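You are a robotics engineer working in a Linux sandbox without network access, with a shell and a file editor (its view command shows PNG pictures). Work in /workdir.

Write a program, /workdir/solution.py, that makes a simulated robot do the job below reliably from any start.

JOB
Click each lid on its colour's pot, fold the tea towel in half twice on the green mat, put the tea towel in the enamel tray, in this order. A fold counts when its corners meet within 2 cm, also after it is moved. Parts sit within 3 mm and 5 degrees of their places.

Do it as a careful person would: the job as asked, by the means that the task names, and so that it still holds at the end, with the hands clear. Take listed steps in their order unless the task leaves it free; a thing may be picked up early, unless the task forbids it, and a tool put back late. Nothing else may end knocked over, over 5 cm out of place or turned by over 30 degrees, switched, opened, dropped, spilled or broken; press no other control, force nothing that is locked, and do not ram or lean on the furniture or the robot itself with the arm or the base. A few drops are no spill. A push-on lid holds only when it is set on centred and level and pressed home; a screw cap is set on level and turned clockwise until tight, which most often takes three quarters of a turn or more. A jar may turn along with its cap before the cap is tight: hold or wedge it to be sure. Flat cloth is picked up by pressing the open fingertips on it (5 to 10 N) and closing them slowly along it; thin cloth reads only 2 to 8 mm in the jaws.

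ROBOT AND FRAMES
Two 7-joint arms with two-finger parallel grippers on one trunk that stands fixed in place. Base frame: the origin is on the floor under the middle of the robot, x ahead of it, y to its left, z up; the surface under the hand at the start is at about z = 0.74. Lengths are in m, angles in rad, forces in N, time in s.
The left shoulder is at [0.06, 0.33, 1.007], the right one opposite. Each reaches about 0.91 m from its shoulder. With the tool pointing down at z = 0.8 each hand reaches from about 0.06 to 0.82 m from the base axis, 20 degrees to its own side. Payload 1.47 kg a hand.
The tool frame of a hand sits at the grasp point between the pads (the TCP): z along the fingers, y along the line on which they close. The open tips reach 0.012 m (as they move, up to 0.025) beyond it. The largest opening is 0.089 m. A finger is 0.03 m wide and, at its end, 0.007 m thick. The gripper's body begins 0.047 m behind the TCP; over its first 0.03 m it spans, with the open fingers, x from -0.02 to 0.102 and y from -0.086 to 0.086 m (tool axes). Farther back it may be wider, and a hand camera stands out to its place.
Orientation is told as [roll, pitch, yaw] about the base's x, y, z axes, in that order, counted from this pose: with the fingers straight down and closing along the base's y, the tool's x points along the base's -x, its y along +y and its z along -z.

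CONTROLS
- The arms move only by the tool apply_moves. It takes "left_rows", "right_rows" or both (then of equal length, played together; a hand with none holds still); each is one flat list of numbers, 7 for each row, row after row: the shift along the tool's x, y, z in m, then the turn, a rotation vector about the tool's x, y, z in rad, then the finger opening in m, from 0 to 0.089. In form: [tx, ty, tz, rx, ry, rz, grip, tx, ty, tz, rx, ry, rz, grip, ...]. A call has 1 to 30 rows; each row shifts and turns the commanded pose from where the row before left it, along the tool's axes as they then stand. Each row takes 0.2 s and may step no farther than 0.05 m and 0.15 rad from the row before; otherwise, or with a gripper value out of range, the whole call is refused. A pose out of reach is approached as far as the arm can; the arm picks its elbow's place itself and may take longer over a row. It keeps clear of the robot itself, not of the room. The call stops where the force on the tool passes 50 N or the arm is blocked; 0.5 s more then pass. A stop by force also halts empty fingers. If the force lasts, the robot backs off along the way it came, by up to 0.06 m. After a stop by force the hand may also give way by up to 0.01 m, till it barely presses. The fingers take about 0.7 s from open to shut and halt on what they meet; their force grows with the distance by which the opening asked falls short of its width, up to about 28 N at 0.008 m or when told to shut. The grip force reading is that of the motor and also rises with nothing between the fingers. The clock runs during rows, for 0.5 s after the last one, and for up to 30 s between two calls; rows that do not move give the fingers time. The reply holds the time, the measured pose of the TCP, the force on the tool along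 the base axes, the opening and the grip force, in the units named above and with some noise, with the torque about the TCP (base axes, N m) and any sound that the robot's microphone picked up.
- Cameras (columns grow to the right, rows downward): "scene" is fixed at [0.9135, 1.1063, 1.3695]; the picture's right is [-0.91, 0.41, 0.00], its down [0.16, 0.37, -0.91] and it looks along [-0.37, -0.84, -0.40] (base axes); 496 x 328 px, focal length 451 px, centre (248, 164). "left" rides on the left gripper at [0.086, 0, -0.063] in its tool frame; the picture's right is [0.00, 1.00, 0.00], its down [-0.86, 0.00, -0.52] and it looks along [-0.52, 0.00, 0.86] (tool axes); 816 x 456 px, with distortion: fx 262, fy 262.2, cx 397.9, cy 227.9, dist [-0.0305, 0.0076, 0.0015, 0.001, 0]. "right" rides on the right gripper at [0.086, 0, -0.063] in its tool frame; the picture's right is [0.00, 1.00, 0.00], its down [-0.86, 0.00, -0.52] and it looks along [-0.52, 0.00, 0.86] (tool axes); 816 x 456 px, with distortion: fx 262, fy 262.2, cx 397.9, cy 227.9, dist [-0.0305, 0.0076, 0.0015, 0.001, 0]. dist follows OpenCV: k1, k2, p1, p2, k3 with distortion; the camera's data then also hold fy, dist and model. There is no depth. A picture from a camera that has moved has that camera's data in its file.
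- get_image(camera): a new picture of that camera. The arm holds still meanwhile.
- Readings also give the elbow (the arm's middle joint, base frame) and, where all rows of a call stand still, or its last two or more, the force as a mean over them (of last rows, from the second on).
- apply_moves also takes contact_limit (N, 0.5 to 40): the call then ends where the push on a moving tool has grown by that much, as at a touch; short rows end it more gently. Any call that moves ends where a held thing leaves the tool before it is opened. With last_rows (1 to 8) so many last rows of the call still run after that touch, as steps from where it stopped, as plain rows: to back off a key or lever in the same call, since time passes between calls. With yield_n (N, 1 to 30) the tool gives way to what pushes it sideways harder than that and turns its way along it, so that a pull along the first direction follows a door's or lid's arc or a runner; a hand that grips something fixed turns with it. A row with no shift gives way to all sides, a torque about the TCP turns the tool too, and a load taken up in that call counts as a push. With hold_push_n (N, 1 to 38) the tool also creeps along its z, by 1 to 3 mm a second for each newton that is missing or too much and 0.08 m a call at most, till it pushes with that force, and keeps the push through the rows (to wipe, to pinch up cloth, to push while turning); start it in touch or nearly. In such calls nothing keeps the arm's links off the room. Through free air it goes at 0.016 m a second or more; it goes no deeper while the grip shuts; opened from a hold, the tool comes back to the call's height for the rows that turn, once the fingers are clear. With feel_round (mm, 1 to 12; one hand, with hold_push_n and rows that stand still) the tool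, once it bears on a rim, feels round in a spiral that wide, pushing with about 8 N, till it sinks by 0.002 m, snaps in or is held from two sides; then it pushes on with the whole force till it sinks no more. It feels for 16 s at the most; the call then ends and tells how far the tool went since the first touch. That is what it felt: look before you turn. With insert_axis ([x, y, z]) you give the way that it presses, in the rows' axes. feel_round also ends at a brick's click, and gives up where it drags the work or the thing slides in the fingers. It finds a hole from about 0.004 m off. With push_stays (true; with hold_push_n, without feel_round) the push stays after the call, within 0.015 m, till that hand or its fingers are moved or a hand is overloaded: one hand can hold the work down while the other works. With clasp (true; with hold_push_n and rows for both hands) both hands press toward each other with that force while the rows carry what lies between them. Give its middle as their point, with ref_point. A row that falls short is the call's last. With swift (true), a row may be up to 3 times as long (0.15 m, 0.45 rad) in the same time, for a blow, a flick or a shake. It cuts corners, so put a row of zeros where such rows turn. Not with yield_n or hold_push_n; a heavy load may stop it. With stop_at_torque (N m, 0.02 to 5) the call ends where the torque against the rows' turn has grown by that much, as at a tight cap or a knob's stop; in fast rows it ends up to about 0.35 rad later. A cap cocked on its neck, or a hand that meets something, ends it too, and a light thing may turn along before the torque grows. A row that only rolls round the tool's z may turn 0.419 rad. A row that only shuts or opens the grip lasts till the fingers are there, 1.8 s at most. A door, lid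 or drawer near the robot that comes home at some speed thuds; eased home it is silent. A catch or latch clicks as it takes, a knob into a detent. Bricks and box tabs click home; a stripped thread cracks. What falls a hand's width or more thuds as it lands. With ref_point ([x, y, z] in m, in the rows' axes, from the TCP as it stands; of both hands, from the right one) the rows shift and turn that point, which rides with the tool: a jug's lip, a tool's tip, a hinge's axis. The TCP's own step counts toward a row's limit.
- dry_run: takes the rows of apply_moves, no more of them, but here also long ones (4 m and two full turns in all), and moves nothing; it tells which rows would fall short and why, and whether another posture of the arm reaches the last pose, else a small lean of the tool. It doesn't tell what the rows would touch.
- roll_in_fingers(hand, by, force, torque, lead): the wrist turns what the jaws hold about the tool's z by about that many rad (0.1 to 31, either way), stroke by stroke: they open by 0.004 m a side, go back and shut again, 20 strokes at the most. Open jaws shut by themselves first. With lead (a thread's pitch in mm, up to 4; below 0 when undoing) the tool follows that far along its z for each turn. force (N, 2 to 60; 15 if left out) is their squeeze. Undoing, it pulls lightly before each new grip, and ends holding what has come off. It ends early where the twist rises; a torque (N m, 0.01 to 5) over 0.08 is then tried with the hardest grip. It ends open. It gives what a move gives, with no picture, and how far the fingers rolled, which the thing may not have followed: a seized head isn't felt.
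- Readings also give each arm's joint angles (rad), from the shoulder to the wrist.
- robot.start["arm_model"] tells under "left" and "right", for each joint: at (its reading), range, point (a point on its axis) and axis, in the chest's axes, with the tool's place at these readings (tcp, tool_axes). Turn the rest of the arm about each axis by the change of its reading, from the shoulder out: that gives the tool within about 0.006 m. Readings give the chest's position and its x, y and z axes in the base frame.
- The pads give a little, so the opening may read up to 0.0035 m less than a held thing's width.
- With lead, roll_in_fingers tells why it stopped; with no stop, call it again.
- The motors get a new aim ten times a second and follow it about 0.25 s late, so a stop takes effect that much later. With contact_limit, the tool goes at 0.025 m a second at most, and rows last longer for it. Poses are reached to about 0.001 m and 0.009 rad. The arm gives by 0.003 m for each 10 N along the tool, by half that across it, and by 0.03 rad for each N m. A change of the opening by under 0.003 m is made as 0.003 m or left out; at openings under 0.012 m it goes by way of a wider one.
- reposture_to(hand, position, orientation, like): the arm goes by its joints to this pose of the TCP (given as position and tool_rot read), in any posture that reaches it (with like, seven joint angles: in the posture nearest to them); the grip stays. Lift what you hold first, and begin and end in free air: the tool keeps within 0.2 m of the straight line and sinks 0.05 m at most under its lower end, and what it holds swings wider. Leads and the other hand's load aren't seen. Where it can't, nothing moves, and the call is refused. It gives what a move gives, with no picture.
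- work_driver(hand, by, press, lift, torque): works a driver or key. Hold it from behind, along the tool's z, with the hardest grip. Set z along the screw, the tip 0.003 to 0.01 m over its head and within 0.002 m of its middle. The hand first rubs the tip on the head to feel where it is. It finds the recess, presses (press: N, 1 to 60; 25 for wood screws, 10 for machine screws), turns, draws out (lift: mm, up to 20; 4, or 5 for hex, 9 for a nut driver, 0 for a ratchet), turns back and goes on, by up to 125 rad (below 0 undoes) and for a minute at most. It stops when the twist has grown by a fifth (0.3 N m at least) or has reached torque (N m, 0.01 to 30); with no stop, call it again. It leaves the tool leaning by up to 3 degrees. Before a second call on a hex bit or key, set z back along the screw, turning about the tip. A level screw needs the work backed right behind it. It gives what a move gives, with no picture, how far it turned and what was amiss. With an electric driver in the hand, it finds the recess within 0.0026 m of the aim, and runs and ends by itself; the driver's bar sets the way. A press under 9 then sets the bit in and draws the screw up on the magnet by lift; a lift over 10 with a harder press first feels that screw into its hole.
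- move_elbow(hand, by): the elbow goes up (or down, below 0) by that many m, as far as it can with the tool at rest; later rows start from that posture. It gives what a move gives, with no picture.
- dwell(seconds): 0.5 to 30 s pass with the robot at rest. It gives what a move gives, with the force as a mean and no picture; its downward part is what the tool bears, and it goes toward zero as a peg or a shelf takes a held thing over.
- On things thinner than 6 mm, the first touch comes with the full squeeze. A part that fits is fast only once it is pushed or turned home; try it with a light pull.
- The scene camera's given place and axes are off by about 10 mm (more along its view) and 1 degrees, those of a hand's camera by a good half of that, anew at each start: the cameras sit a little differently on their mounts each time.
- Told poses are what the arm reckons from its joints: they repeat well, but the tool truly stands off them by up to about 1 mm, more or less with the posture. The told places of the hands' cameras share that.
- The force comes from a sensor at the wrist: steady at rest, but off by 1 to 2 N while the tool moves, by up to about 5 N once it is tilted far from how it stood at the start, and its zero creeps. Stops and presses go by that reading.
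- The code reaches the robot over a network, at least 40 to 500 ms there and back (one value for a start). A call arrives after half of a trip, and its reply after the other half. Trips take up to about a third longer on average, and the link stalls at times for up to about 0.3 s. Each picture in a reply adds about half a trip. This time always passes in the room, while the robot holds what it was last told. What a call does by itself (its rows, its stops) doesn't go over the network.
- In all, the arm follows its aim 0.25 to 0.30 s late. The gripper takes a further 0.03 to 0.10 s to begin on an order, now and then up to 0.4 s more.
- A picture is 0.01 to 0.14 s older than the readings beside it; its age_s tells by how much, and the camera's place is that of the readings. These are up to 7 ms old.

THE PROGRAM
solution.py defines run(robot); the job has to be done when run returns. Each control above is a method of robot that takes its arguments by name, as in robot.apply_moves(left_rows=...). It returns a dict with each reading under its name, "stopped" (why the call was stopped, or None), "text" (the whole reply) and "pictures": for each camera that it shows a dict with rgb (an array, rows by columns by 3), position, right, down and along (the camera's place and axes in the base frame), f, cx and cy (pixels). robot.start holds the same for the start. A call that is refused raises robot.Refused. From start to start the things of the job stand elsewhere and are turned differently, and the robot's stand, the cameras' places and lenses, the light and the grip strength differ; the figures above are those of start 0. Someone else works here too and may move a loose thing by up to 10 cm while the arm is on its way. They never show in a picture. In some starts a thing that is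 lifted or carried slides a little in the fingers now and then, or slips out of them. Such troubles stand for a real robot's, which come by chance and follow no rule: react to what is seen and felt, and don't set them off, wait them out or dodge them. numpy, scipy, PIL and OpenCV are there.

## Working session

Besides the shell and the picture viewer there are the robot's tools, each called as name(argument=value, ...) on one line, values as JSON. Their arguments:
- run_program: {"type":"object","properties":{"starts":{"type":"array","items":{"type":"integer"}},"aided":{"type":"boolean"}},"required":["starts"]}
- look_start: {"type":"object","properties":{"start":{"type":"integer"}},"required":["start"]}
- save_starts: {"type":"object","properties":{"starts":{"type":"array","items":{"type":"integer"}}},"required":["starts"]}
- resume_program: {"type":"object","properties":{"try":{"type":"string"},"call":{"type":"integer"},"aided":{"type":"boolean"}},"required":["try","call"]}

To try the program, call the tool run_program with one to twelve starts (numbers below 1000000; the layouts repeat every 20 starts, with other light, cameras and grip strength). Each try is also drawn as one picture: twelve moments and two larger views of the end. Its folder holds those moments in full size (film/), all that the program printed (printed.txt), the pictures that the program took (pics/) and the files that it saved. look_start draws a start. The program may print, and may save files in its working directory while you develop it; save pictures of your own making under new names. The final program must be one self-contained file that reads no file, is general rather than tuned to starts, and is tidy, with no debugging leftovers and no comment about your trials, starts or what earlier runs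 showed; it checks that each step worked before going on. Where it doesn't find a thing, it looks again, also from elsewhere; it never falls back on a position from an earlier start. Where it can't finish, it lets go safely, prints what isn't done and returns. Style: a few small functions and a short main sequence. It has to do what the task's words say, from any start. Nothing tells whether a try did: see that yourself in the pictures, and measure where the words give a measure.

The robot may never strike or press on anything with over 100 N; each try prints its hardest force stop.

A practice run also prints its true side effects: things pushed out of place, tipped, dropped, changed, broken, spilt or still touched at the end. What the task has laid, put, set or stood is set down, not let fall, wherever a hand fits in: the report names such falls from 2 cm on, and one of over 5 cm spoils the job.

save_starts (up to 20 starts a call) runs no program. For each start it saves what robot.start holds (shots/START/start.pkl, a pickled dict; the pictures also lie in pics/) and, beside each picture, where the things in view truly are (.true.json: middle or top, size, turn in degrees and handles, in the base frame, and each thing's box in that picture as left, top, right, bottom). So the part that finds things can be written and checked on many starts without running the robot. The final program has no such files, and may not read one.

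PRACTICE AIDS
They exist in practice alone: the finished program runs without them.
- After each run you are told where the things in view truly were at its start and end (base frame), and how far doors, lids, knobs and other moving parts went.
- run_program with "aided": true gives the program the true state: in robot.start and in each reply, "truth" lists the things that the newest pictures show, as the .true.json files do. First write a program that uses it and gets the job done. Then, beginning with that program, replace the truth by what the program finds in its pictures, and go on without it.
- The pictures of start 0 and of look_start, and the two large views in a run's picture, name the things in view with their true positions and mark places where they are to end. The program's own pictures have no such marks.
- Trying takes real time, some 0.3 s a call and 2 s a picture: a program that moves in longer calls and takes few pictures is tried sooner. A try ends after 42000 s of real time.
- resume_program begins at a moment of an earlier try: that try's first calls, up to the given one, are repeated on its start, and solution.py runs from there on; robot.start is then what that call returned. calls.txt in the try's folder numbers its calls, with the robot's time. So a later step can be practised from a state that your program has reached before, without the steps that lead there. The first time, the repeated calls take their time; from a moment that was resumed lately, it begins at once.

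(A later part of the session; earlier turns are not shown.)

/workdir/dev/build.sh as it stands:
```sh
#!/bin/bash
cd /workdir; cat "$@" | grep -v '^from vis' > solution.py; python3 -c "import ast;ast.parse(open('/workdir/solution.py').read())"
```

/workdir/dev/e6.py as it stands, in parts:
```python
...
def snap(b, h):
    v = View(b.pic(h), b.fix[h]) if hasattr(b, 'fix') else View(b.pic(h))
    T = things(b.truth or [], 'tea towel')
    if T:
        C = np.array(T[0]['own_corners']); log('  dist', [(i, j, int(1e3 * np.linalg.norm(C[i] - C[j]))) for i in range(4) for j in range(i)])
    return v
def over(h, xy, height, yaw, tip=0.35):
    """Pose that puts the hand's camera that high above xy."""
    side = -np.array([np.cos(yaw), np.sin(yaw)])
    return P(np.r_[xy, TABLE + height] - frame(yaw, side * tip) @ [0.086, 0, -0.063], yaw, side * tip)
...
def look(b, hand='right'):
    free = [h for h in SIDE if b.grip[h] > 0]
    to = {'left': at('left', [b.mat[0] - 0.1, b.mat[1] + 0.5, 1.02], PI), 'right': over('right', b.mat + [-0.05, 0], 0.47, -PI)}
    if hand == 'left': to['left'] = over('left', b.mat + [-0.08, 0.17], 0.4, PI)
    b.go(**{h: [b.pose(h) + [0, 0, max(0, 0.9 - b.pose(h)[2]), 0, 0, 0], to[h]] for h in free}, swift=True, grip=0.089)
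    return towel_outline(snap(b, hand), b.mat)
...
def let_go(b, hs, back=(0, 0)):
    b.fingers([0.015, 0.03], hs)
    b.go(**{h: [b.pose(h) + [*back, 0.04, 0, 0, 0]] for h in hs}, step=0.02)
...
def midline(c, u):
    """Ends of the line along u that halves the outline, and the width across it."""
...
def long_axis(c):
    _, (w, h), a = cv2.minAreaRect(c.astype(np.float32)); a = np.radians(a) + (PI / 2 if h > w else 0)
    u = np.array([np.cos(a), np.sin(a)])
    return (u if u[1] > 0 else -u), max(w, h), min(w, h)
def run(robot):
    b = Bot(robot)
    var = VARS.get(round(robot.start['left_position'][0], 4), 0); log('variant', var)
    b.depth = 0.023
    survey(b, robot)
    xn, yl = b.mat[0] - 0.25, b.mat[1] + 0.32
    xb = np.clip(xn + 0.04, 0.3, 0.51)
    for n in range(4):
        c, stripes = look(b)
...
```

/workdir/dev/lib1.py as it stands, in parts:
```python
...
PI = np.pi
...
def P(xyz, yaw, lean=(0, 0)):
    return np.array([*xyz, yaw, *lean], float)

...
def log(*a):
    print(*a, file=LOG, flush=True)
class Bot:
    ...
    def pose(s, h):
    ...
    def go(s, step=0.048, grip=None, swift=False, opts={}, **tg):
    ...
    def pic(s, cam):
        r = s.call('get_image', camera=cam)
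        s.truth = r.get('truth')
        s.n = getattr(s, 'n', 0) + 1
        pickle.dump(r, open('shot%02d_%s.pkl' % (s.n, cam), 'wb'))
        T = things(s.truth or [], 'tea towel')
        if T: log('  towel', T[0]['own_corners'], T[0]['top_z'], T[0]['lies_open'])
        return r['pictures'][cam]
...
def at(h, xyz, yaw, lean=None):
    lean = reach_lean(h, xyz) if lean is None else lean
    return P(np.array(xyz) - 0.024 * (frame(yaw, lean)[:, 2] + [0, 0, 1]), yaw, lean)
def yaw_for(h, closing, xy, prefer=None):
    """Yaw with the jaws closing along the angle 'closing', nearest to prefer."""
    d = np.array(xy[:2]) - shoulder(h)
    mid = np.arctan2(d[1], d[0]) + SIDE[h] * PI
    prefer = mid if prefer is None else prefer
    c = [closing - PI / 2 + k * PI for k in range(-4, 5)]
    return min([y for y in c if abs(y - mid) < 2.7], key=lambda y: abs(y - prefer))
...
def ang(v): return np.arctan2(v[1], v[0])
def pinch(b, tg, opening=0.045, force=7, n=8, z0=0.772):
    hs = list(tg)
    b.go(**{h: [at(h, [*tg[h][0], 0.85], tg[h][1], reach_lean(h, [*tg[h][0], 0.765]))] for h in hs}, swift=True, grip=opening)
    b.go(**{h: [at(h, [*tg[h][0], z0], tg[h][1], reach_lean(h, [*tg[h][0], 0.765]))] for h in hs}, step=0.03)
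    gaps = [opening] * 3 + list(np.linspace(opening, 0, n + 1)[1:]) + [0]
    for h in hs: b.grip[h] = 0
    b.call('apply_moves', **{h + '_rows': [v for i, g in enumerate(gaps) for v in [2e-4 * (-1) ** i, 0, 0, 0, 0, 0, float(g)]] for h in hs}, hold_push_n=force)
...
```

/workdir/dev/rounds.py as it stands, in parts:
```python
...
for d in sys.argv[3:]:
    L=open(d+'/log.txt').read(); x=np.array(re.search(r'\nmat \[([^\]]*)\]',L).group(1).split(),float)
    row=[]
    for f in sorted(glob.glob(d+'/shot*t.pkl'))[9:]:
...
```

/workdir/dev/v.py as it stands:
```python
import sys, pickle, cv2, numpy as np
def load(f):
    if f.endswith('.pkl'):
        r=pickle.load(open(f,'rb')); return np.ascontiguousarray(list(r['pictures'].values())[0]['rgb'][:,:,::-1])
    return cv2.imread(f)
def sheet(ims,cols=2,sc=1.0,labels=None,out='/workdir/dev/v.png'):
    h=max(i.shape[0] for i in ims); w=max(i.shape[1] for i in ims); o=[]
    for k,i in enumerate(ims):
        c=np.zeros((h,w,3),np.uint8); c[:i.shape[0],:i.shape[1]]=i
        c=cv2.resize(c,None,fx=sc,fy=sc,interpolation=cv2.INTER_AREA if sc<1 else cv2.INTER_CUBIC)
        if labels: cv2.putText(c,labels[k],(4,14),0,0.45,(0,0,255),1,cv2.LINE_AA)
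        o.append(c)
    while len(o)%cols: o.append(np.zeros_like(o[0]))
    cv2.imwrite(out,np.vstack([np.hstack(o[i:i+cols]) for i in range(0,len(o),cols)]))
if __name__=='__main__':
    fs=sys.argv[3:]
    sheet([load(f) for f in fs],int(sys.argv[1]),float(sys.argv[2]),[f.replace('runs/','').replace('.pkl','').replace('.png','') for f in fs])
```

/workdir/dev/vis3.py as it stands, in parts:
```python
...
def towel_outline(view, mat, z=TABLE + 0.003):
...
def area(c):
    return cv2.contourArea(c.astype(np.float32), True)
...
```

View /workdir/dev/v.png

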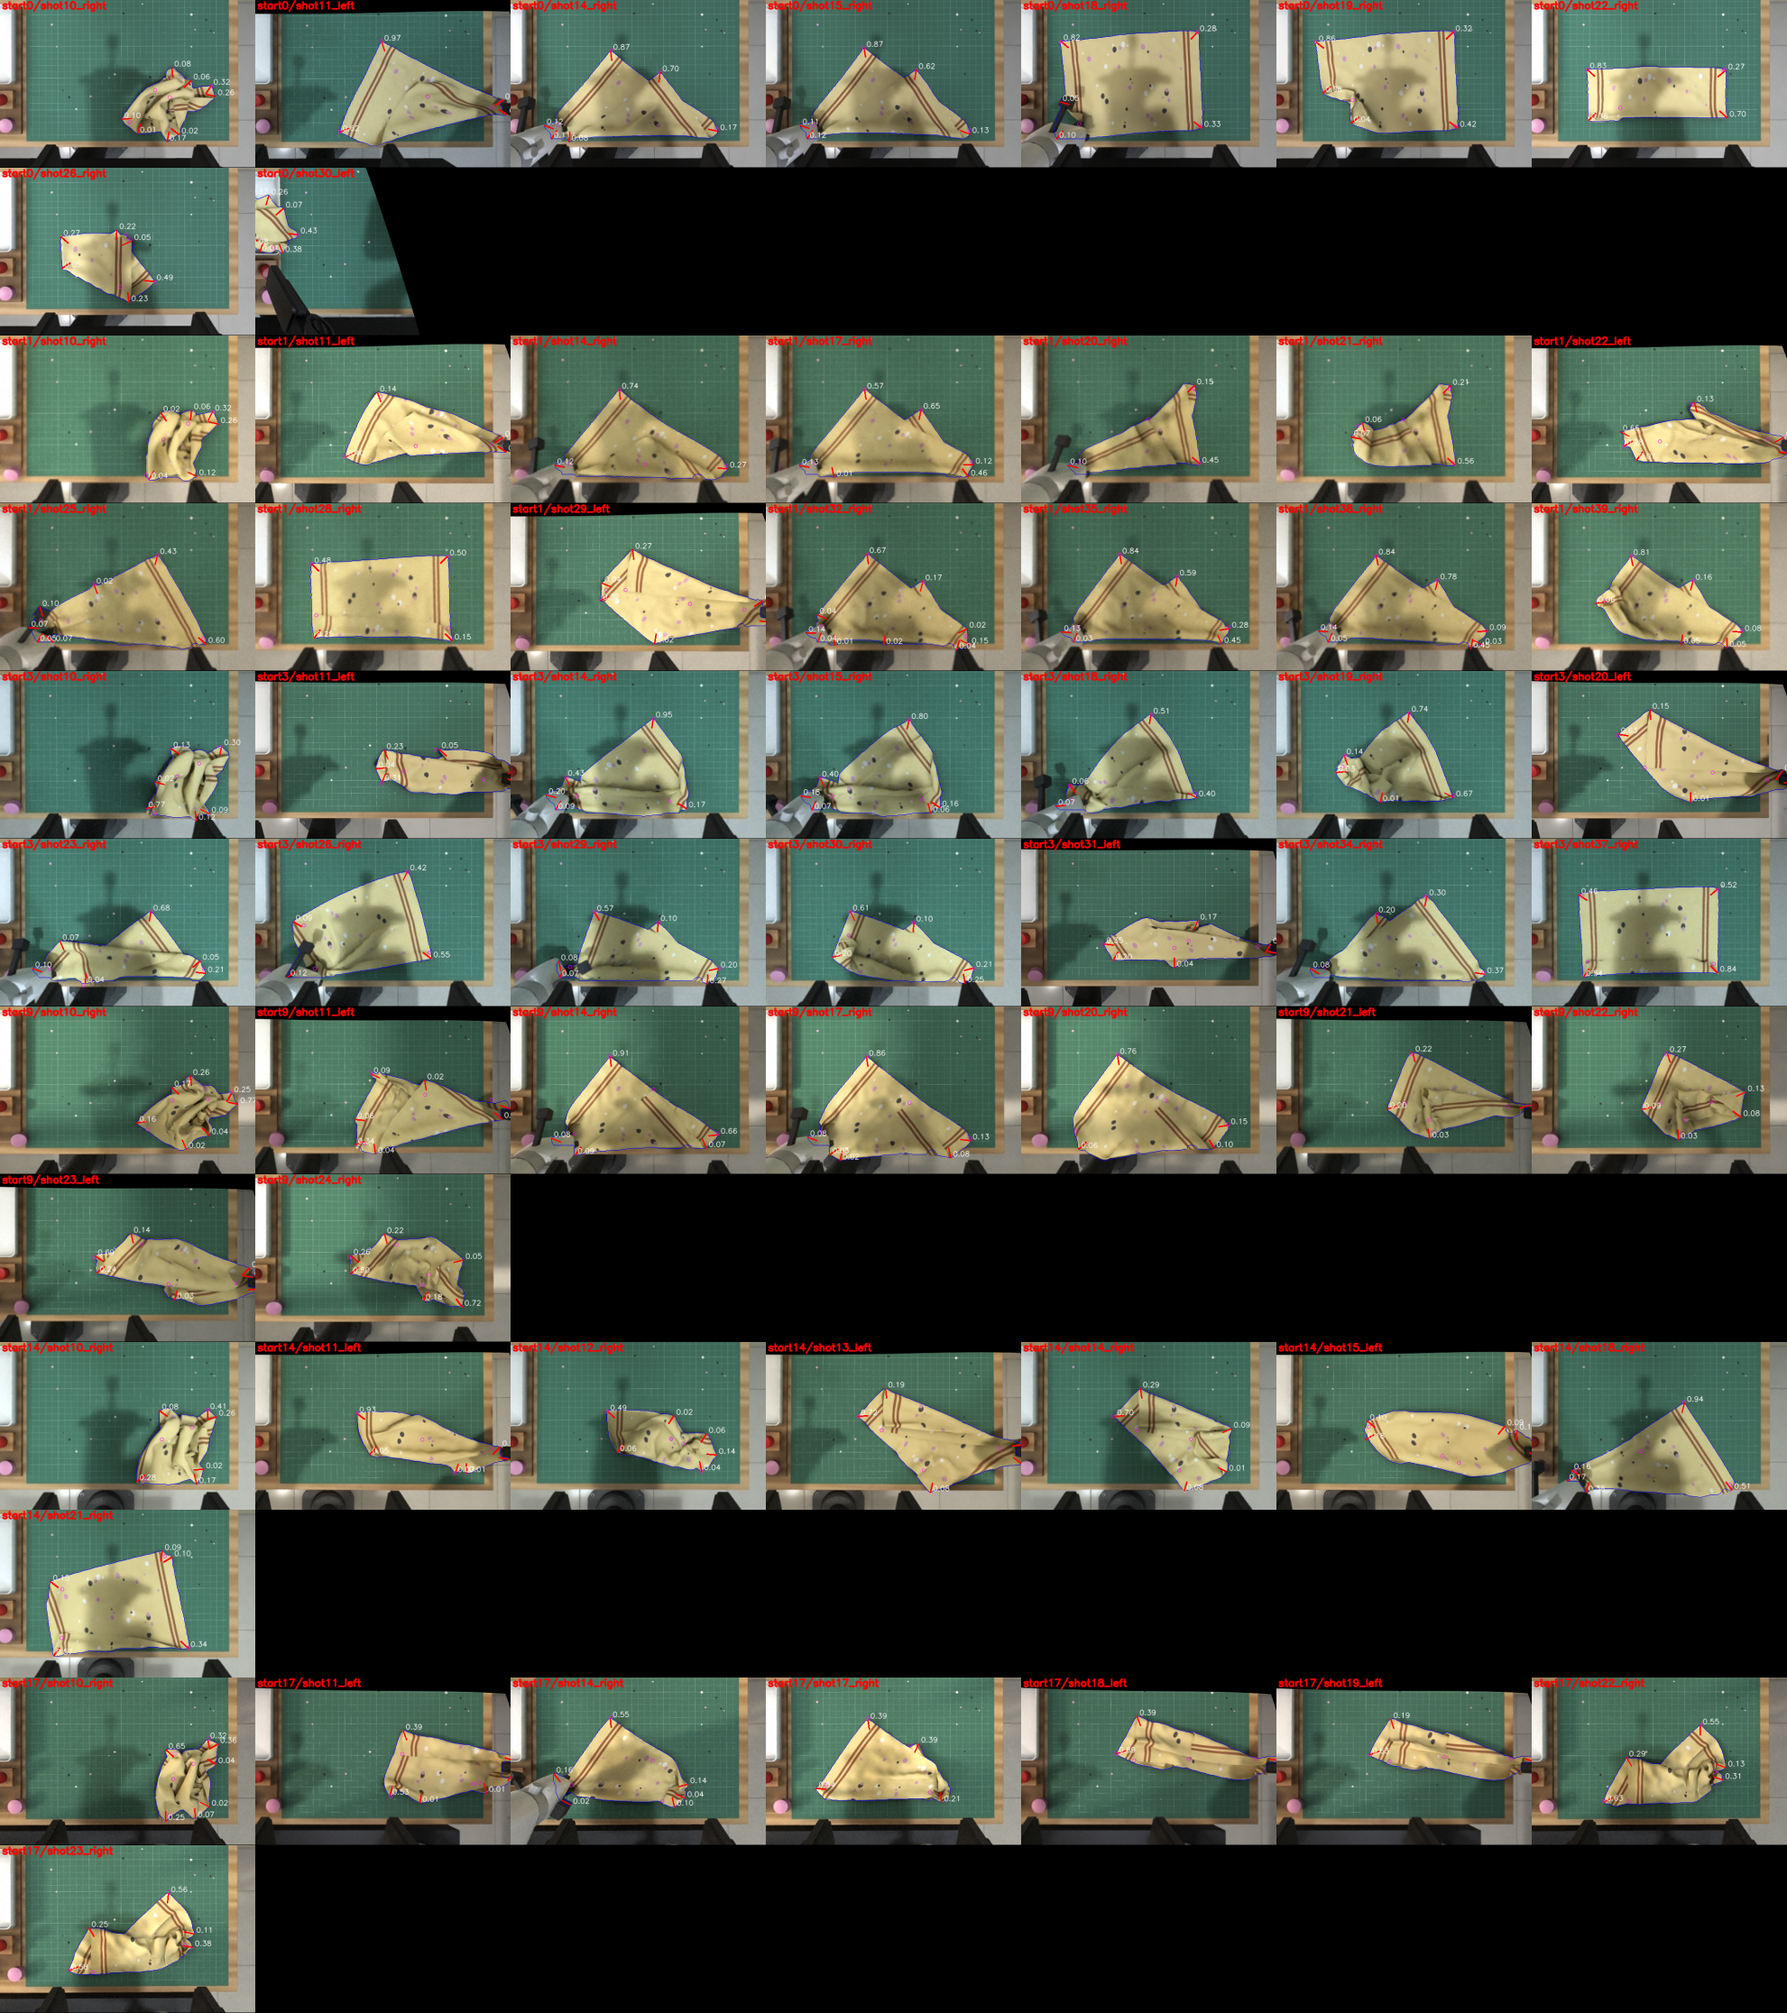

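```bash
cd /workdir && sed -n '/FOLD 1/,$p' runs/007_start0/log.txt | sed -E 's/ q\[[^]]*\]//g; s/real [0-9.]+//' | cut -c1-210; grep -n "" runs/007_start0/calls.txt | sed -n '55,80p' | cut -c1-110; python3 dev/v.py 3 0.8 runs/007_start0/shot{20,21,22,23,24,25,26,28,29}_*.pkl
```

```text
FOLD 1
apply_moves t=112.7  l [0.411, 0.018, 0.85, 4.793, 0.002, 0.002] F[-0.1, -0.3, 0.3] gap 0.0451 0.0 r [0.443, -0.362, 0.85, -1.485, 0.005, -0.002] F[-0.1, -0.2, 0.5] gap 0.0449 0.1 
apply_moves t=114.0  l [0.41, 0.016, 0.772, 4.793, -0.0, 0.002] F[-0.2, -0.3, 0.5] gap 0.0451 0.1 r [0.441, -0.362, 0.772, -1.494, -0.002, -0.0] F[0.0, -0.4, 0.1] gap 0.0449 0.1 
apply_moves t=118.8  l [0.412, 0.016, 0.766, 4.794, 0.005, -0.002] F[0.2, -0.7, 7.3] gap 0.0036 28.4 r [0.443, -0.362, 0.766, -1.487, 0.001, 0.003] F[-1.9, 0.3, 9.5] gap 0.0024 27.6 
apply_moves t=121.5  l [0.509, -0.009, 0.961, 4.709, -0.003, -0.002] F[0.2, -0.4, 0.2] gap 0.0032 27.7 r [0.509, -0.378, 0.961, -1.571, 0.003, -0.0] F[-0.1, -0.1, -0.3] gap 0.0024 27.7 
apply_moves t=124.1  r [0.508, -0.413, 0.961, -1.571, 0.002, 0.002] F[0.0, 1.3, -0.4] gap 0.0024 27.7 stopped in row 9 (right hand): the force on the tool changed by as much as was asked; the commanded pose now
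span 0.3788867904796893 0.3974867904796893
get_image t=124.1  
  towel [[0.523, 0.002, 0.801], [0.499, -0.425, 0.8], [0.489, -0.425, 0.799], [0.49, -0.124, 0.901]] 0.954 0.11
get_image t=124.1  
  towel [[0.515, 0.003, 0.8], [0.5, -0.425, 0.801], [0.487, -0.425, 0.8], [0.49, -0.124, 0.901]] 0.954 0.11
  dist [(1, 0, 428), (2, 0, 428), (2, 1, 13), (3, 0, 164), (3, 1, 317), (3, 2, 317)]
apply_moves t=127.4  l [0.34, -0.009, 0.774, 4.712, 0.002, -0.003] F[0.1, 0.0, 1.6] gap 0.0032 28.1 r [0.339, -0.407, 0.774, -1.571, -0.002, -0.003] F[0.4, -0.6, 0.3] gap 0.0024 28.2 
apply_moves t=128.9  l [0.34, -0.01, 0.774, 4.71, -0.0, -0.003] F[0.1, -0.1, 0.4] gap 0.0304 0.1 r [0.339, -0.407, 0.774, -1.571, -0.004, -0.003] F[0.0, -0.5, -0.2] gap 0.0295 0.0 
apply_moves t=130.2  l [0.34, -0.01, 0.814, 4.71, 0.002, -0.003] F[0.0, 0.0, 0.2] gap 0.0304 0.1 r [0.339, -0.407, 0.814, -1.571, -0.002, -0.003] F[-0.2, -0.4, -0.2] gap 0.0295 0.1 
apply_moves t=133.0  l [0.402, 0.279, 1.021, 3.143, -0.007, -0.0] F[0.2, -0.2, 0.2] gap 0.0888 0.0 r [0.392, -0.221, 1.121, -3.14, 0.346, 0.001] F[-0.3, -0.6, 0.2] gap 0.0888 0.0 
get_image t=133.0  
  towel [[0.477, 0.007, 0.745], [0.477, -0.425, 0.741], [0.473, -0.422, 0.741], [0.356, -0.098, 0.741]] 0.765 0.5
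  dist [(1, 0, 432), (2, 0, 429), (2, 1, 5), (3, 0, 160), (3, 1, 348), (3, 2, 344)]
FOLD 2 area 0.0692 L 0.440 W 0.170 w 0.436 even 1.00 [array([ 0.32638482, -0.21260455]), array([ 0.4870454 , -0.21195939])]
apply_moves t=134.9  r [0.407, -0.212, 0.85, -3.11, 0.0, -0.004] F[-0.1, -0.9, 0.1] gap 0.0444 0.0 
apply_moves t=137.0  r [0.407, -0.211, 0.777, -3.11, 0.002, 0.005] F[-0.1, -0.7, -0.1] gap 0.0444 0.0 
apply_moves t=142.4  r [0.41, -0.21, 0.767, -3.114, 0.007, 0.009] F[-0.5, 0.2, 7.2] gap 0.0019 28.0 
get_image t=142.4  
  towel [[0.487, -0.011, 0.746], [0.48, -0.407, 0.741], [0.475, -0.41, 0.741], [0.361, -0.107, 0.741]] 0.77 0.47
  dist [(1, 0, 396), (2, 0, 399), (2, 1, 5), (3, 0, 158), (3, 1, 322), (3, 2, 323)]
apply_moves t=144.7  r [0.406, -0.3, 1.018, -3.14, -0.003, -0.0] F[0.0, -0.7, -0.4] gap 0.0019 28.0 
get_image t=144.7  
  towel [[0.482, -0.296, 0.792], [0.468, -0.322, 0.799], [0.39, -0.352, 0.741], [0.328, -0.296, 0.807]] 1.01 0.1
get_image t=144.7  
  towel [[0.482, -0.283, 0.792], [0.471, -0.309, 0.798], [0.391, -0.352, 0.741], [0.328, -0.306, 0.808]] 1.01 0.1
  dist [(1, 0, 28), (2, 0, 125), (2, 1, 107), (3, 0, 156), (3, 1, 143), (3, 2, 102)]
apply_moves t=147.9  r [0.406, -0.029, 0.774, -3.14, 0.002, 0.0] F[0.0, -0.7, 3.7] gap 0.0024 28.0 
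apply_moves t=149.5  r [0.406, -0.031, 0.772, -3.14, -0.002, -0.007] F[-0.4, -0.6, 0.1] gap 0.0304 0.2 
apply_moves t=151.0  r [0.406, -0.031, 0.813, -3.14, -0.002, -0.007] F[-0.2, -0.4, -0.1] gap 0.0304 0.0 
apply_moves t=153.3  l [0.4, 0.281, 1.02, 3.143, 0.004, 0.004] F[0.3, 0.0, 0.4] gap 0.0888 0.1 r [0.391, -0.221, 1.12, -3.141, 0.347, 0.004] F[-0.1, -0.5, 0.2] gap 0.0888 0.0 
get_image t=153.3  
  towel [[0.484, -0.217, 0.741], [0.471, -0.229, 0.741], [0.336, -0.306, 0.741], [0.321, -0.198, 0.741]] 0.778 0.3
  dist [(1, 0, 17), (2, 0, 172), (2, 1, 155), (3, 0, 164), (3, 1, 153), (3, 2, 109)]
CARRY area 0.0422 L 0.325 W 0.191 w 0.177 even 0.17 [array([ 0.33132127, -0.30041689]), array([ 0.47616624, -0.00932227])]
apply_moves t=155.5  r [0.452, -0.29, 0.969, -4.714, 0.004, -0.099] F[0.3, -0.5, 0.0] gap 0.0888 0.0 
get_image t=155.5  
  towel [[0.484, -0.217, 0.741], [0.471, -0.229, 0.741], [0.336, -0.306, 0.741], [0.321, -0.198, 0.741]] 0.778 0.3
  dist [(1, 0, 17), (2, 0, 172), (2, 1, 155), (3, 0, 164), (3, 1, 153), (3, 2, 109)]
apply_moves t=157.2  l [0.468, -0.027, 0.852, 2.651, -0.003, -0.001] F[1.6, -0.1, 0.9] gap 0.06 0.1 
apply_moves t=158.6  l [0.465, -0.027, 0.784, 2.649, 0.002, -0.005] F[0.2, 0.5, 0.6] gap 0.06 0.1 
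apply_moves t=164.3  l [0.466, -0.028, 0.767, 2.641, 0.003, -0.005] F[-1.4, 0.3, 6.7] gap 0.0029 23.2 
get_image t=164.3  
  towel [[0.486, -0.214, 0.741], [0.478, -0.217, 0.741], [0.332, -0.296, 0.741], [0.323, -0.192, 0.743]] 0.779 0.29
  dist [(1, 0, 8), (2, 0, 174), (2, 1, 166), (3, 0, 164), (3, 1, 157), (3, 2, 104)]
apply_moves t=167.2  l [0.466, -0.106, 1.033, 3.143, -0.0, 0.005] F[0.3, -0.2, -0.5] gap 0.0029 23.4 
get_image t=167.2  
  towel [[0.539, -0.149, 0.839], [0.529, -0.131, 0.829], [0.402, -0.219, 0.741], [0.378, -0.091, 0.741]] 1.024 0.14
  dist [(1, 0, 22), (2, 0, 182), (2, 1, 177), (3, 0, 197), (3, 1, 179), (3, 2, 130)]
apply_moves t=172.3  l [0.55, 0.369, 0.789, 3.145, -0.0, 0.0] F[0.1, 0.0, 0.6] gap 0.0029 23.0 
apply_moves t=174.6  l [0.549, 0.37, 0.788, 3.145, -0.0, 0.0] F[0.2, -0.1, 0.3] gap 0.0295 0.1 
apply_moves t=176.0  l [0.549, 0.37, 0.828, 3.145, -0.0, 0.0] F[0.2, 0.0, 0.3] gap 0.0295 0.1 
apply_moves t=177.4  l [0.462, 0.27, 0.952, 3.14, 0.358, -0.001] F[0.6, -0.1, 0.9] gap 0.0888 0.0 
get_image t=177.4  
  towel [[0.653, 0.238, 0.754], [0.609, 0.194, 0.754], [0.482, 0.049, 0.742], [0.443, 0.124, 0.795]] 0.795 0.3
  dist [(1, 0, 62), (2, 0, 255), (2, 1, 193), (3, 0, 242), (3, 1, 184), (3, 2, 99)]
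55:55 101.7 s get_image
56:56 104.0 s apply_moves
57:57 105.5 s apply_moves
58:58 107.0 s apply_moves
59:59 109.5 s apply_moves
60:60 109.8 s get_image
61:61 112.7 s apply_moves
62:62 114.0 s apply_moves
63:63 118.8 s apply_moves
64:64 121.5 s apply_moves
65:65 124.1 s apply_moves
66:66 124.3 s get_image
67:67 124.7 s get_image
68:68 127.4 s apply_moves
69:69 128.9 s apply_moves
70:70 130.2 s apply_moves
71:71 133.0 s apply_moves
72:72 133.2 s get_image
73:73 134.9 s apply_moves
74:74 137.0 s apply_moves
75:75 142.4 s apply_moves
76:76 142.6 s get_image
77:77 144.7 s apply_moves
78:78 144.9 s get_image
79:79 145.3 s get_image
80:80 147.9 s apply_moves
```

View /workdir/dev/v.png

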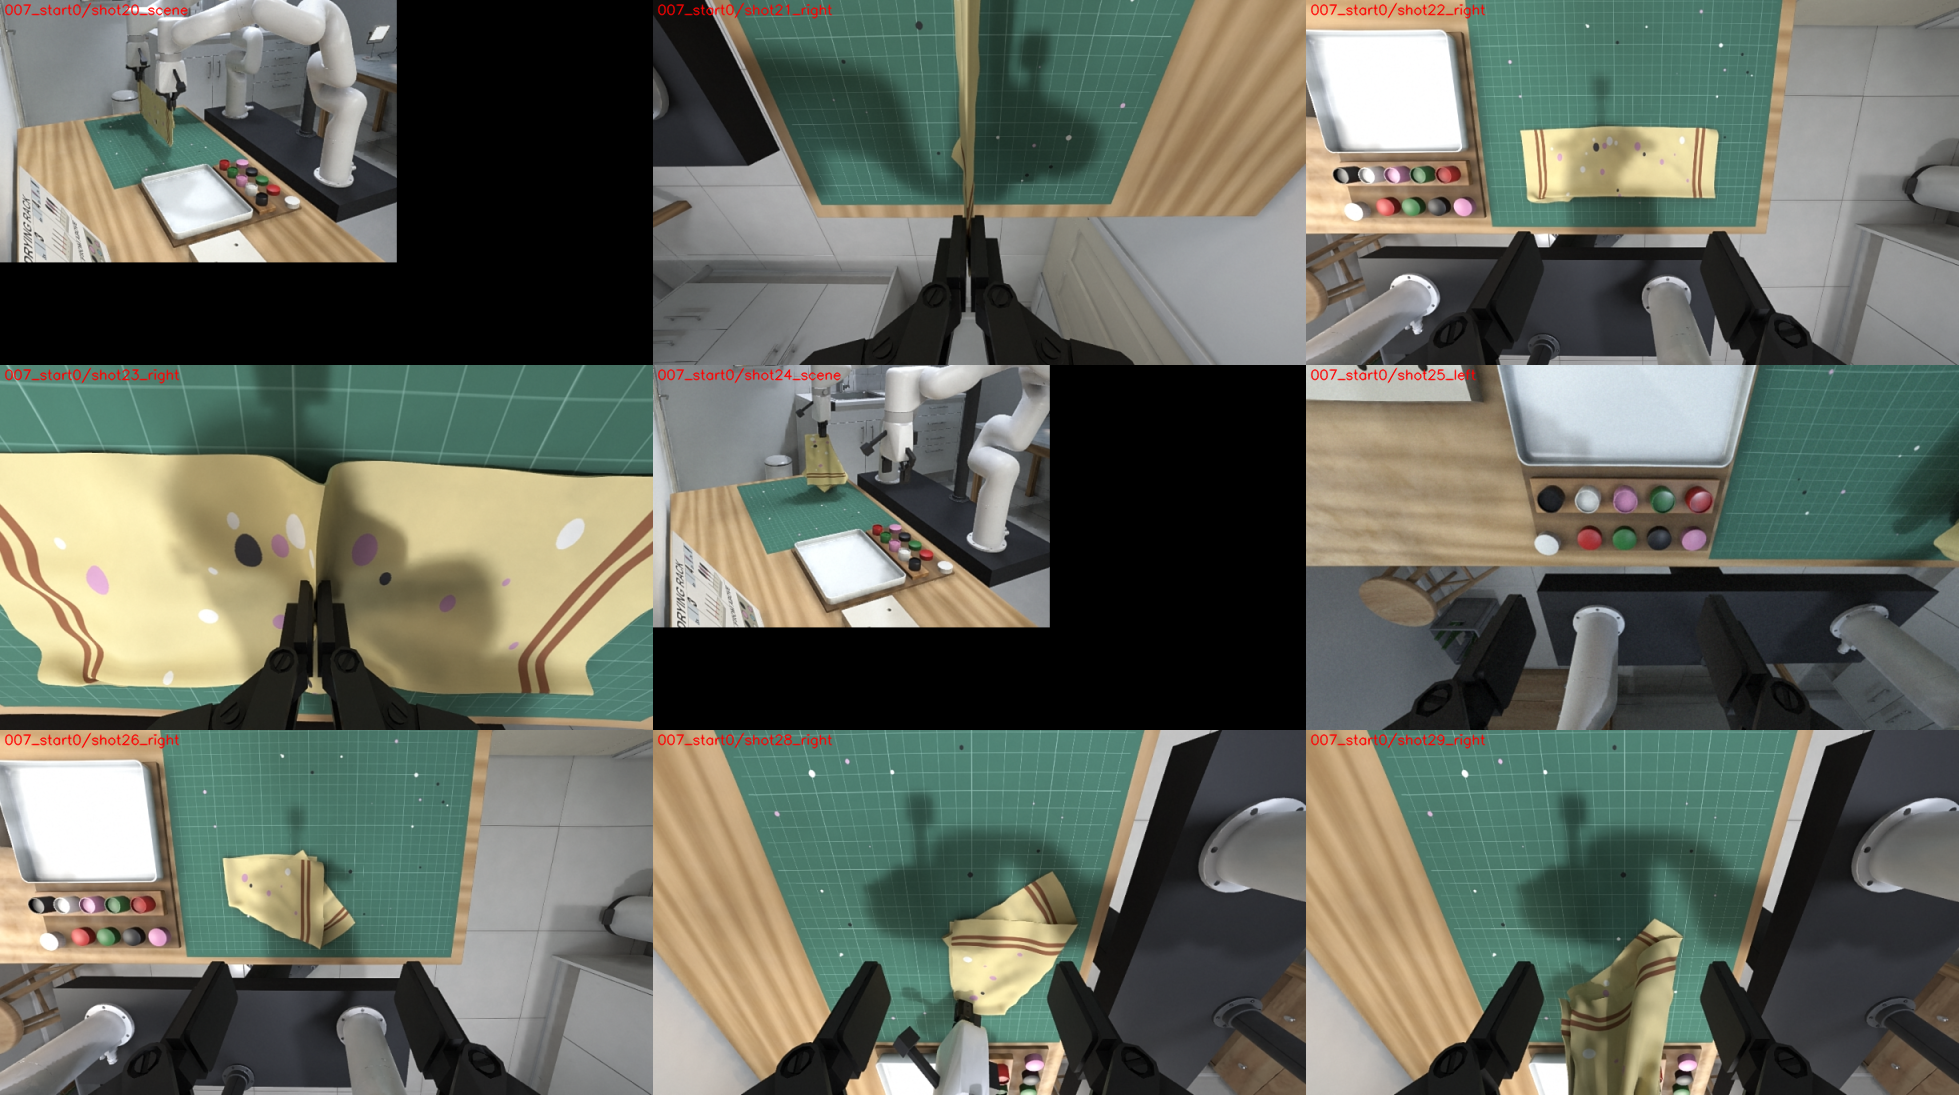

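```bash
cd /workdir && python3 - <<'E'
import re
s=open('dev/e6.py').read()
open('dev/lib2.py','w').write(s[:s.index("def run(robot)")])
L=open('runs/007_start0/log.txt').read(); x=[float(a) for a in re.search(r'\nmat \[([^\]]*)\]',L).group(1).split()]
open('dev/cal0.py','w').write('CAL = np.array(%r)\n'%x)
E
cat > dev/e7.py <<'E'
def run(robot):
    b = Bot(robot); b.fix = {'left': CAL[:6], 'right': CAL[6:12]}; b.mat = CAL[12:14]
    yl = b.mat[1] + 0.32
    c, stripes = towel_outline(snap(b, 'right'), b.mat)
    u, L, W = long_axis(c); ends, w, even = midline(c, np.array([u[1], -u[0]]))
    p = (ends[0] + ends[1]) / 2; y0 = yaw_for('right', ang(u), p)
    pinch(b, {'right': (p, y0)}, 0.08, 8, n=12, z0=0.772)
    snap(b, 'right')
    y0 += PI / 2 - ang(u); ye = yl - 0.13
    b.go(right=[at('right', [*p, 0.85], y0), at('right', [p[0], ye - 0.27, 1.0], y0)], left=[b.pose('left'), P([p[0], ye + 0.1, 0.95], 1.5 * PI, (0, -0.6))])
    b.pic('scene'); snap(b, 'left')
    b.go(left=[at('left', [b.mat[0] - 0.1, b.mat[1] + 0.55, 1.02], PI)], swift=True)
    b.go(right=[at('right', [p[0], ye - dy, z], y0) for dy, z in [(0.27, 0.97), (0.04, 0.8), (0, 0.774)]])
    snap(b, 'right')
    let_go(b, ['right'])
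    c, stripes = look(b)
    u, L, W = long_axis(c); ends, w, even = midline(c, u)
    log('CARRY', 'area %.4f L %.3f W %.3f w %.3f even %.2f' % (area(c), L, W, w, even), ends)
    b.go(right=[over('right', b.mat + [-0.05, -0.1], 0.3, -1.5 * PI, 0.1)], swift=True); snap(b, 'right')
    p, a, o = ends[1] - 0.03 * u, ang(u), 0.08
    y0 = yaw_for('left', a, p, 1.25 * PI)
    pinch(b, {'left': (p, y0)}, o, 8, n=12, z0=0.78)
    snap(b, 'left')
    y0 += PI / 2 - ang(u); t = b.mat + [0.05, 0.49]
    b.go(left=[at('left', [*p, 0.85], y0), at('left', [p[0], p[1] - 0.08, 1.04], y0)])
    snap(b, 'right')
    b.go(left=[at('left', [t[0], t[1] - 0.1, 1.04], y0)] + [at('left', [t[0], t[1] + dy, z], y0) for dy, z in [(-0.11, 0.98), (0.07, 0.82), (0.1, 0.787)]])
    let_go(b, ['left'])
    b.go(left=[at('left', [t[0], t[1] + 0.1, 0.9], y0), over('left', t - [0.03, 0], 0.3, PI)], swift=True, grip=0.089); snap(b, 'left')
E
cat > dev/lg.sh <<'E'
#!/bin/bash
sed -E 's/ q\[[^]]*\]//g; s/real [0-9.]+//; s/apply_moves //' "$@" | grep -v "^get_image\|gap 0.08" | cut -c1-170
E
chmod +x dev/lg.sh; dev/build.sh dev/lib1.py dev/vis.py dev/vis2.py dev/vis3.py dev/lib2.py dev/cal0.py dev/e7.py
```

```text
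(no output)
```

resume_program(try="007_start0", call=71, aided=true)

```text
start 0: the program ran to its end; ended at 185 s after 28 calls; force stops 0; side effects: none; picture: runs/008_start0/film.png
truly, at the start (base frame, m): pot lid middle [0.307, 0.209, 0.757], turned -90.0 degrees; pot lid middle [0.296, 0.409, 0.757], turned -54.0 degrees; pot lid middle [0.307, 0.147, 0.757], turned -90.0 degrees; pot lid middle [0.307, 0.27, 0.757], turned -90.0 degrees; pot lid middle [0.307, 0.332, 0.757], turned -90.0 degrees; tea towel middle [0.379, -0.346, 0.761], its own corners [[0.412, -0.306, 0.741], [0.424, -0.482, 0.745], [0.39, -0.353, 0.796], [0.312, -0.227, 0.741]], 25% lying open; green mat top [0.5, -0.22, 0.74], turned 90.0 degrees; enamel tray top [0.55, 0.27, 0.753], turned -90.0 degrees; finger paint set middle [0.385, 0.27, 0.769], turned -90.0 degrees; finger paint board middle [0.475, 0.27, 0.744], turned -90.0 degrees; enamel tray middle [0.55, 0.27, 0.761], turned -90.0 degrees
truly, at the end (base frame, m): pot lid middle [0.307, 0.209, 0.757], turned -90.0 degrees; pot lid middle [0.296, 0.409, 0.757], turned -54.0 degrees; pot lid middle [0.307, 0.147, 0.757], turned -90.0 degrees; pot lid middle [0.307, 0.27, 0.757], turned -90.0 degrees; pot lid middle [0.307, 0.332, 0.757], turned -90.0 degrees; tea towel middle [0.537, 0.224, 0.766], its own corners [[0.675, 0.245, 0.792], [0.61, 0.215, 0.755], [0.465, 0.083, 0.772], [0.445, 0.119, 0.787]], 31% lying open; green mat top [0.5, -0.22, 0.74], turned 90.0 degrees; enamel tray top [0.55, 0.27, 0.753], turned -90.0 degrees; finger paint set middle [0.385, 0.27, 0.769], turned -90.0 degrees; finger paint board middle [0.475, 0.27, 0.744], turned -90.0 degrees; enamel tray middle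 [0.55, 0.27, 0.761], turned -90.0 degrees; drying rack middle [0.58, 0.615, 0.754], turned -90.0 degrees
```

```bash
cd /workdir; d=$(ls -d runs/* | tail -1); echo $d; dev/lg.sh $d/log.txt; python3 dev/v.py 3 0.8 $d/shot*.pkl
```

```text
runs/008_start0
  towel [[0.477, 0.007, 0.745], [0.477, -0.425, 0.741], [0.473, -0.422, 0.741], [0.356, -0.098, 0.741]] 0.765 0.5
  dist [(1, 0, 432), (2, 0, 429), (2, 1, 5), (3, 0, 160), (3, 1, 348), (3, 2, 344)]
t=141.9  r [0.41, -0.213, 0.767, -3.115, 0.009, -0.002] F[0.2, -1.8, 6.6] gap 0.0112 27.8 
  towel [[0.492, -0.025, 0.746], [0.478, -0.398, 0.741], [0.475, -0.396, 0.741], [0.365, -0.117, 0.741]] 0.773 0.44
  dist [(1, 0, 373), (2, 0, 371), (2, 1, 3), (3, 0, 156), (3, 1, 302), (3, 2, 299)]
  towel [[0.487, -0.273, 0.773], [0.445, -0.299, 0.784], [0.41, -0.37, 0.741], [0.329, -0.308, 0.794]] 0.989 0.11
  towel [[0.487, -0.275, 0.773], [0.445, -0.301, 0.784], [0.41, -0.37, 0.741], [0.329, -0.307, 0.793]] 0.989 0.11
  dist [(1, 0, 50), (2, 0, 126), (2, 1, 88), (3, 0, 162), (3, 1, 116), (3, 2, 115)]
t=151.7  r [0.407, -0.029, 0.775, -3.14, 0.002, 0.005] F[-0.3, -0.9, 0.5] gap 0.0112 27.6 
  towel [[0.474, -0.226, 0.741], [0.48, -0.207, 0.741], [0.361, -0.308, 0.741], [0.322, -0.216, 0.752]] 0.778 0.28
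  dist [(1, 0, 19), (2, 0, 139), (2, 1, 156), (3, 0, 152), (3, 1, 158), (3, 2, 100)]
t=153.4  r [0.407, -0.029, 0.775, -3.138, 0.002, 0.007] F[-0.2, -0.5, 0.0] gap 0.03 0.1 
t=154.8  r [0.407, -0.029, 0.815, -3.14, 0.002, 0.007] F[-0.2, -0.6, 0.3] gap 0.03 0.1 
  towel [[0.475, -0.226, 0.741], [0.481, -0.207, 0.741], [0.361, -0.308, 0.741], [0.322, -0.216, 0.751]] 0.777 0.28
  dist [(1, 0, 19), (2, 0, 140), (2, 1, 156), (3, 0, 153), (3, 1, 159), (3, 2, 100)]
CARRY area 0.0389 L 0.320 W 0.184 w 0.170 even 0.17 [array([ 0.34504598, -0.29843397]), array([ 0.47080053, -0.0051794 ])]
  towel [[0.475, -0.226, 0.741], [0.481, -0.207, 0.741], [0.361, -0.308, 0.741], [0.322, -0.216, 0.751]] 0.777 0.28
  dist [(1, 0, 19), (2, 0, 140), (2, 1, 156), (3, 0, 153), (3, 1, 159), (3, 2, 100)]
t=171.4  l [0.46, -0.034, 0.767, 2.709, 0.01, -0.002] F[0.0, 1.0, 8.3] gap 0.006 3.0 
  towel [[0.478, -0.218, 0.741], [0.485, -0.193, 0.742], [0.363, -0.297, 0.741], [0.326, -0.205, 0.753]] 0.777 0.27
  dist [(1, 0, 25), (2, 0, 139), (2, 1, 160), (3, 0, 153), (3, 1, 159), (3, 2, 99)]
t=174.5  l [0.457, -0.111, 1.036, 3.138, -0.007, -0.003] F[0.1, -0.1, 0.1] gap 0.0032 27.9 
  towel [[0.591, -0.151, 0.879], [0.526, -0.123, 0.861], [0.389, -0.207, 0.741], [0.393, -0.063, 0.743]] 1.026 0.13
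  dist [(1, 0, 73), (2, 0, 250), (2, 1, 200), (3, 0, 255), (3, 1, 187), (3, 2, 144)]
t=179.6  l [0.551, 0.369, 0.787, 3.143, 0.004, 0.002] F[0.3, -0.2, 0.5] gap 0.0032 27.6 
t=181.9  l [0.551, 0.37, 0.786, 3.143, 0.004, 0.0] F[0.0, 0.0, 0.4] gap 0.03 0.1 
t=183.2  l [0.55, 0.37, 0.827, 3.143, 0.004, 0.002] F[0.3, -0.3, 0.2] gap 0.0304 0.0 
  towel [[0.675, 0.245, 0.792], [0.61, 0.215, 0.755], [0.465, 0.083, 0.772], [0.445, 0.119, 0.787]] 0.804 0.31
  dist [(1, 0, 80), (2, 0, 265), (2, 1, 196), (3, 0, 262), (3, 1, 193), (3, 2, 43)]
```

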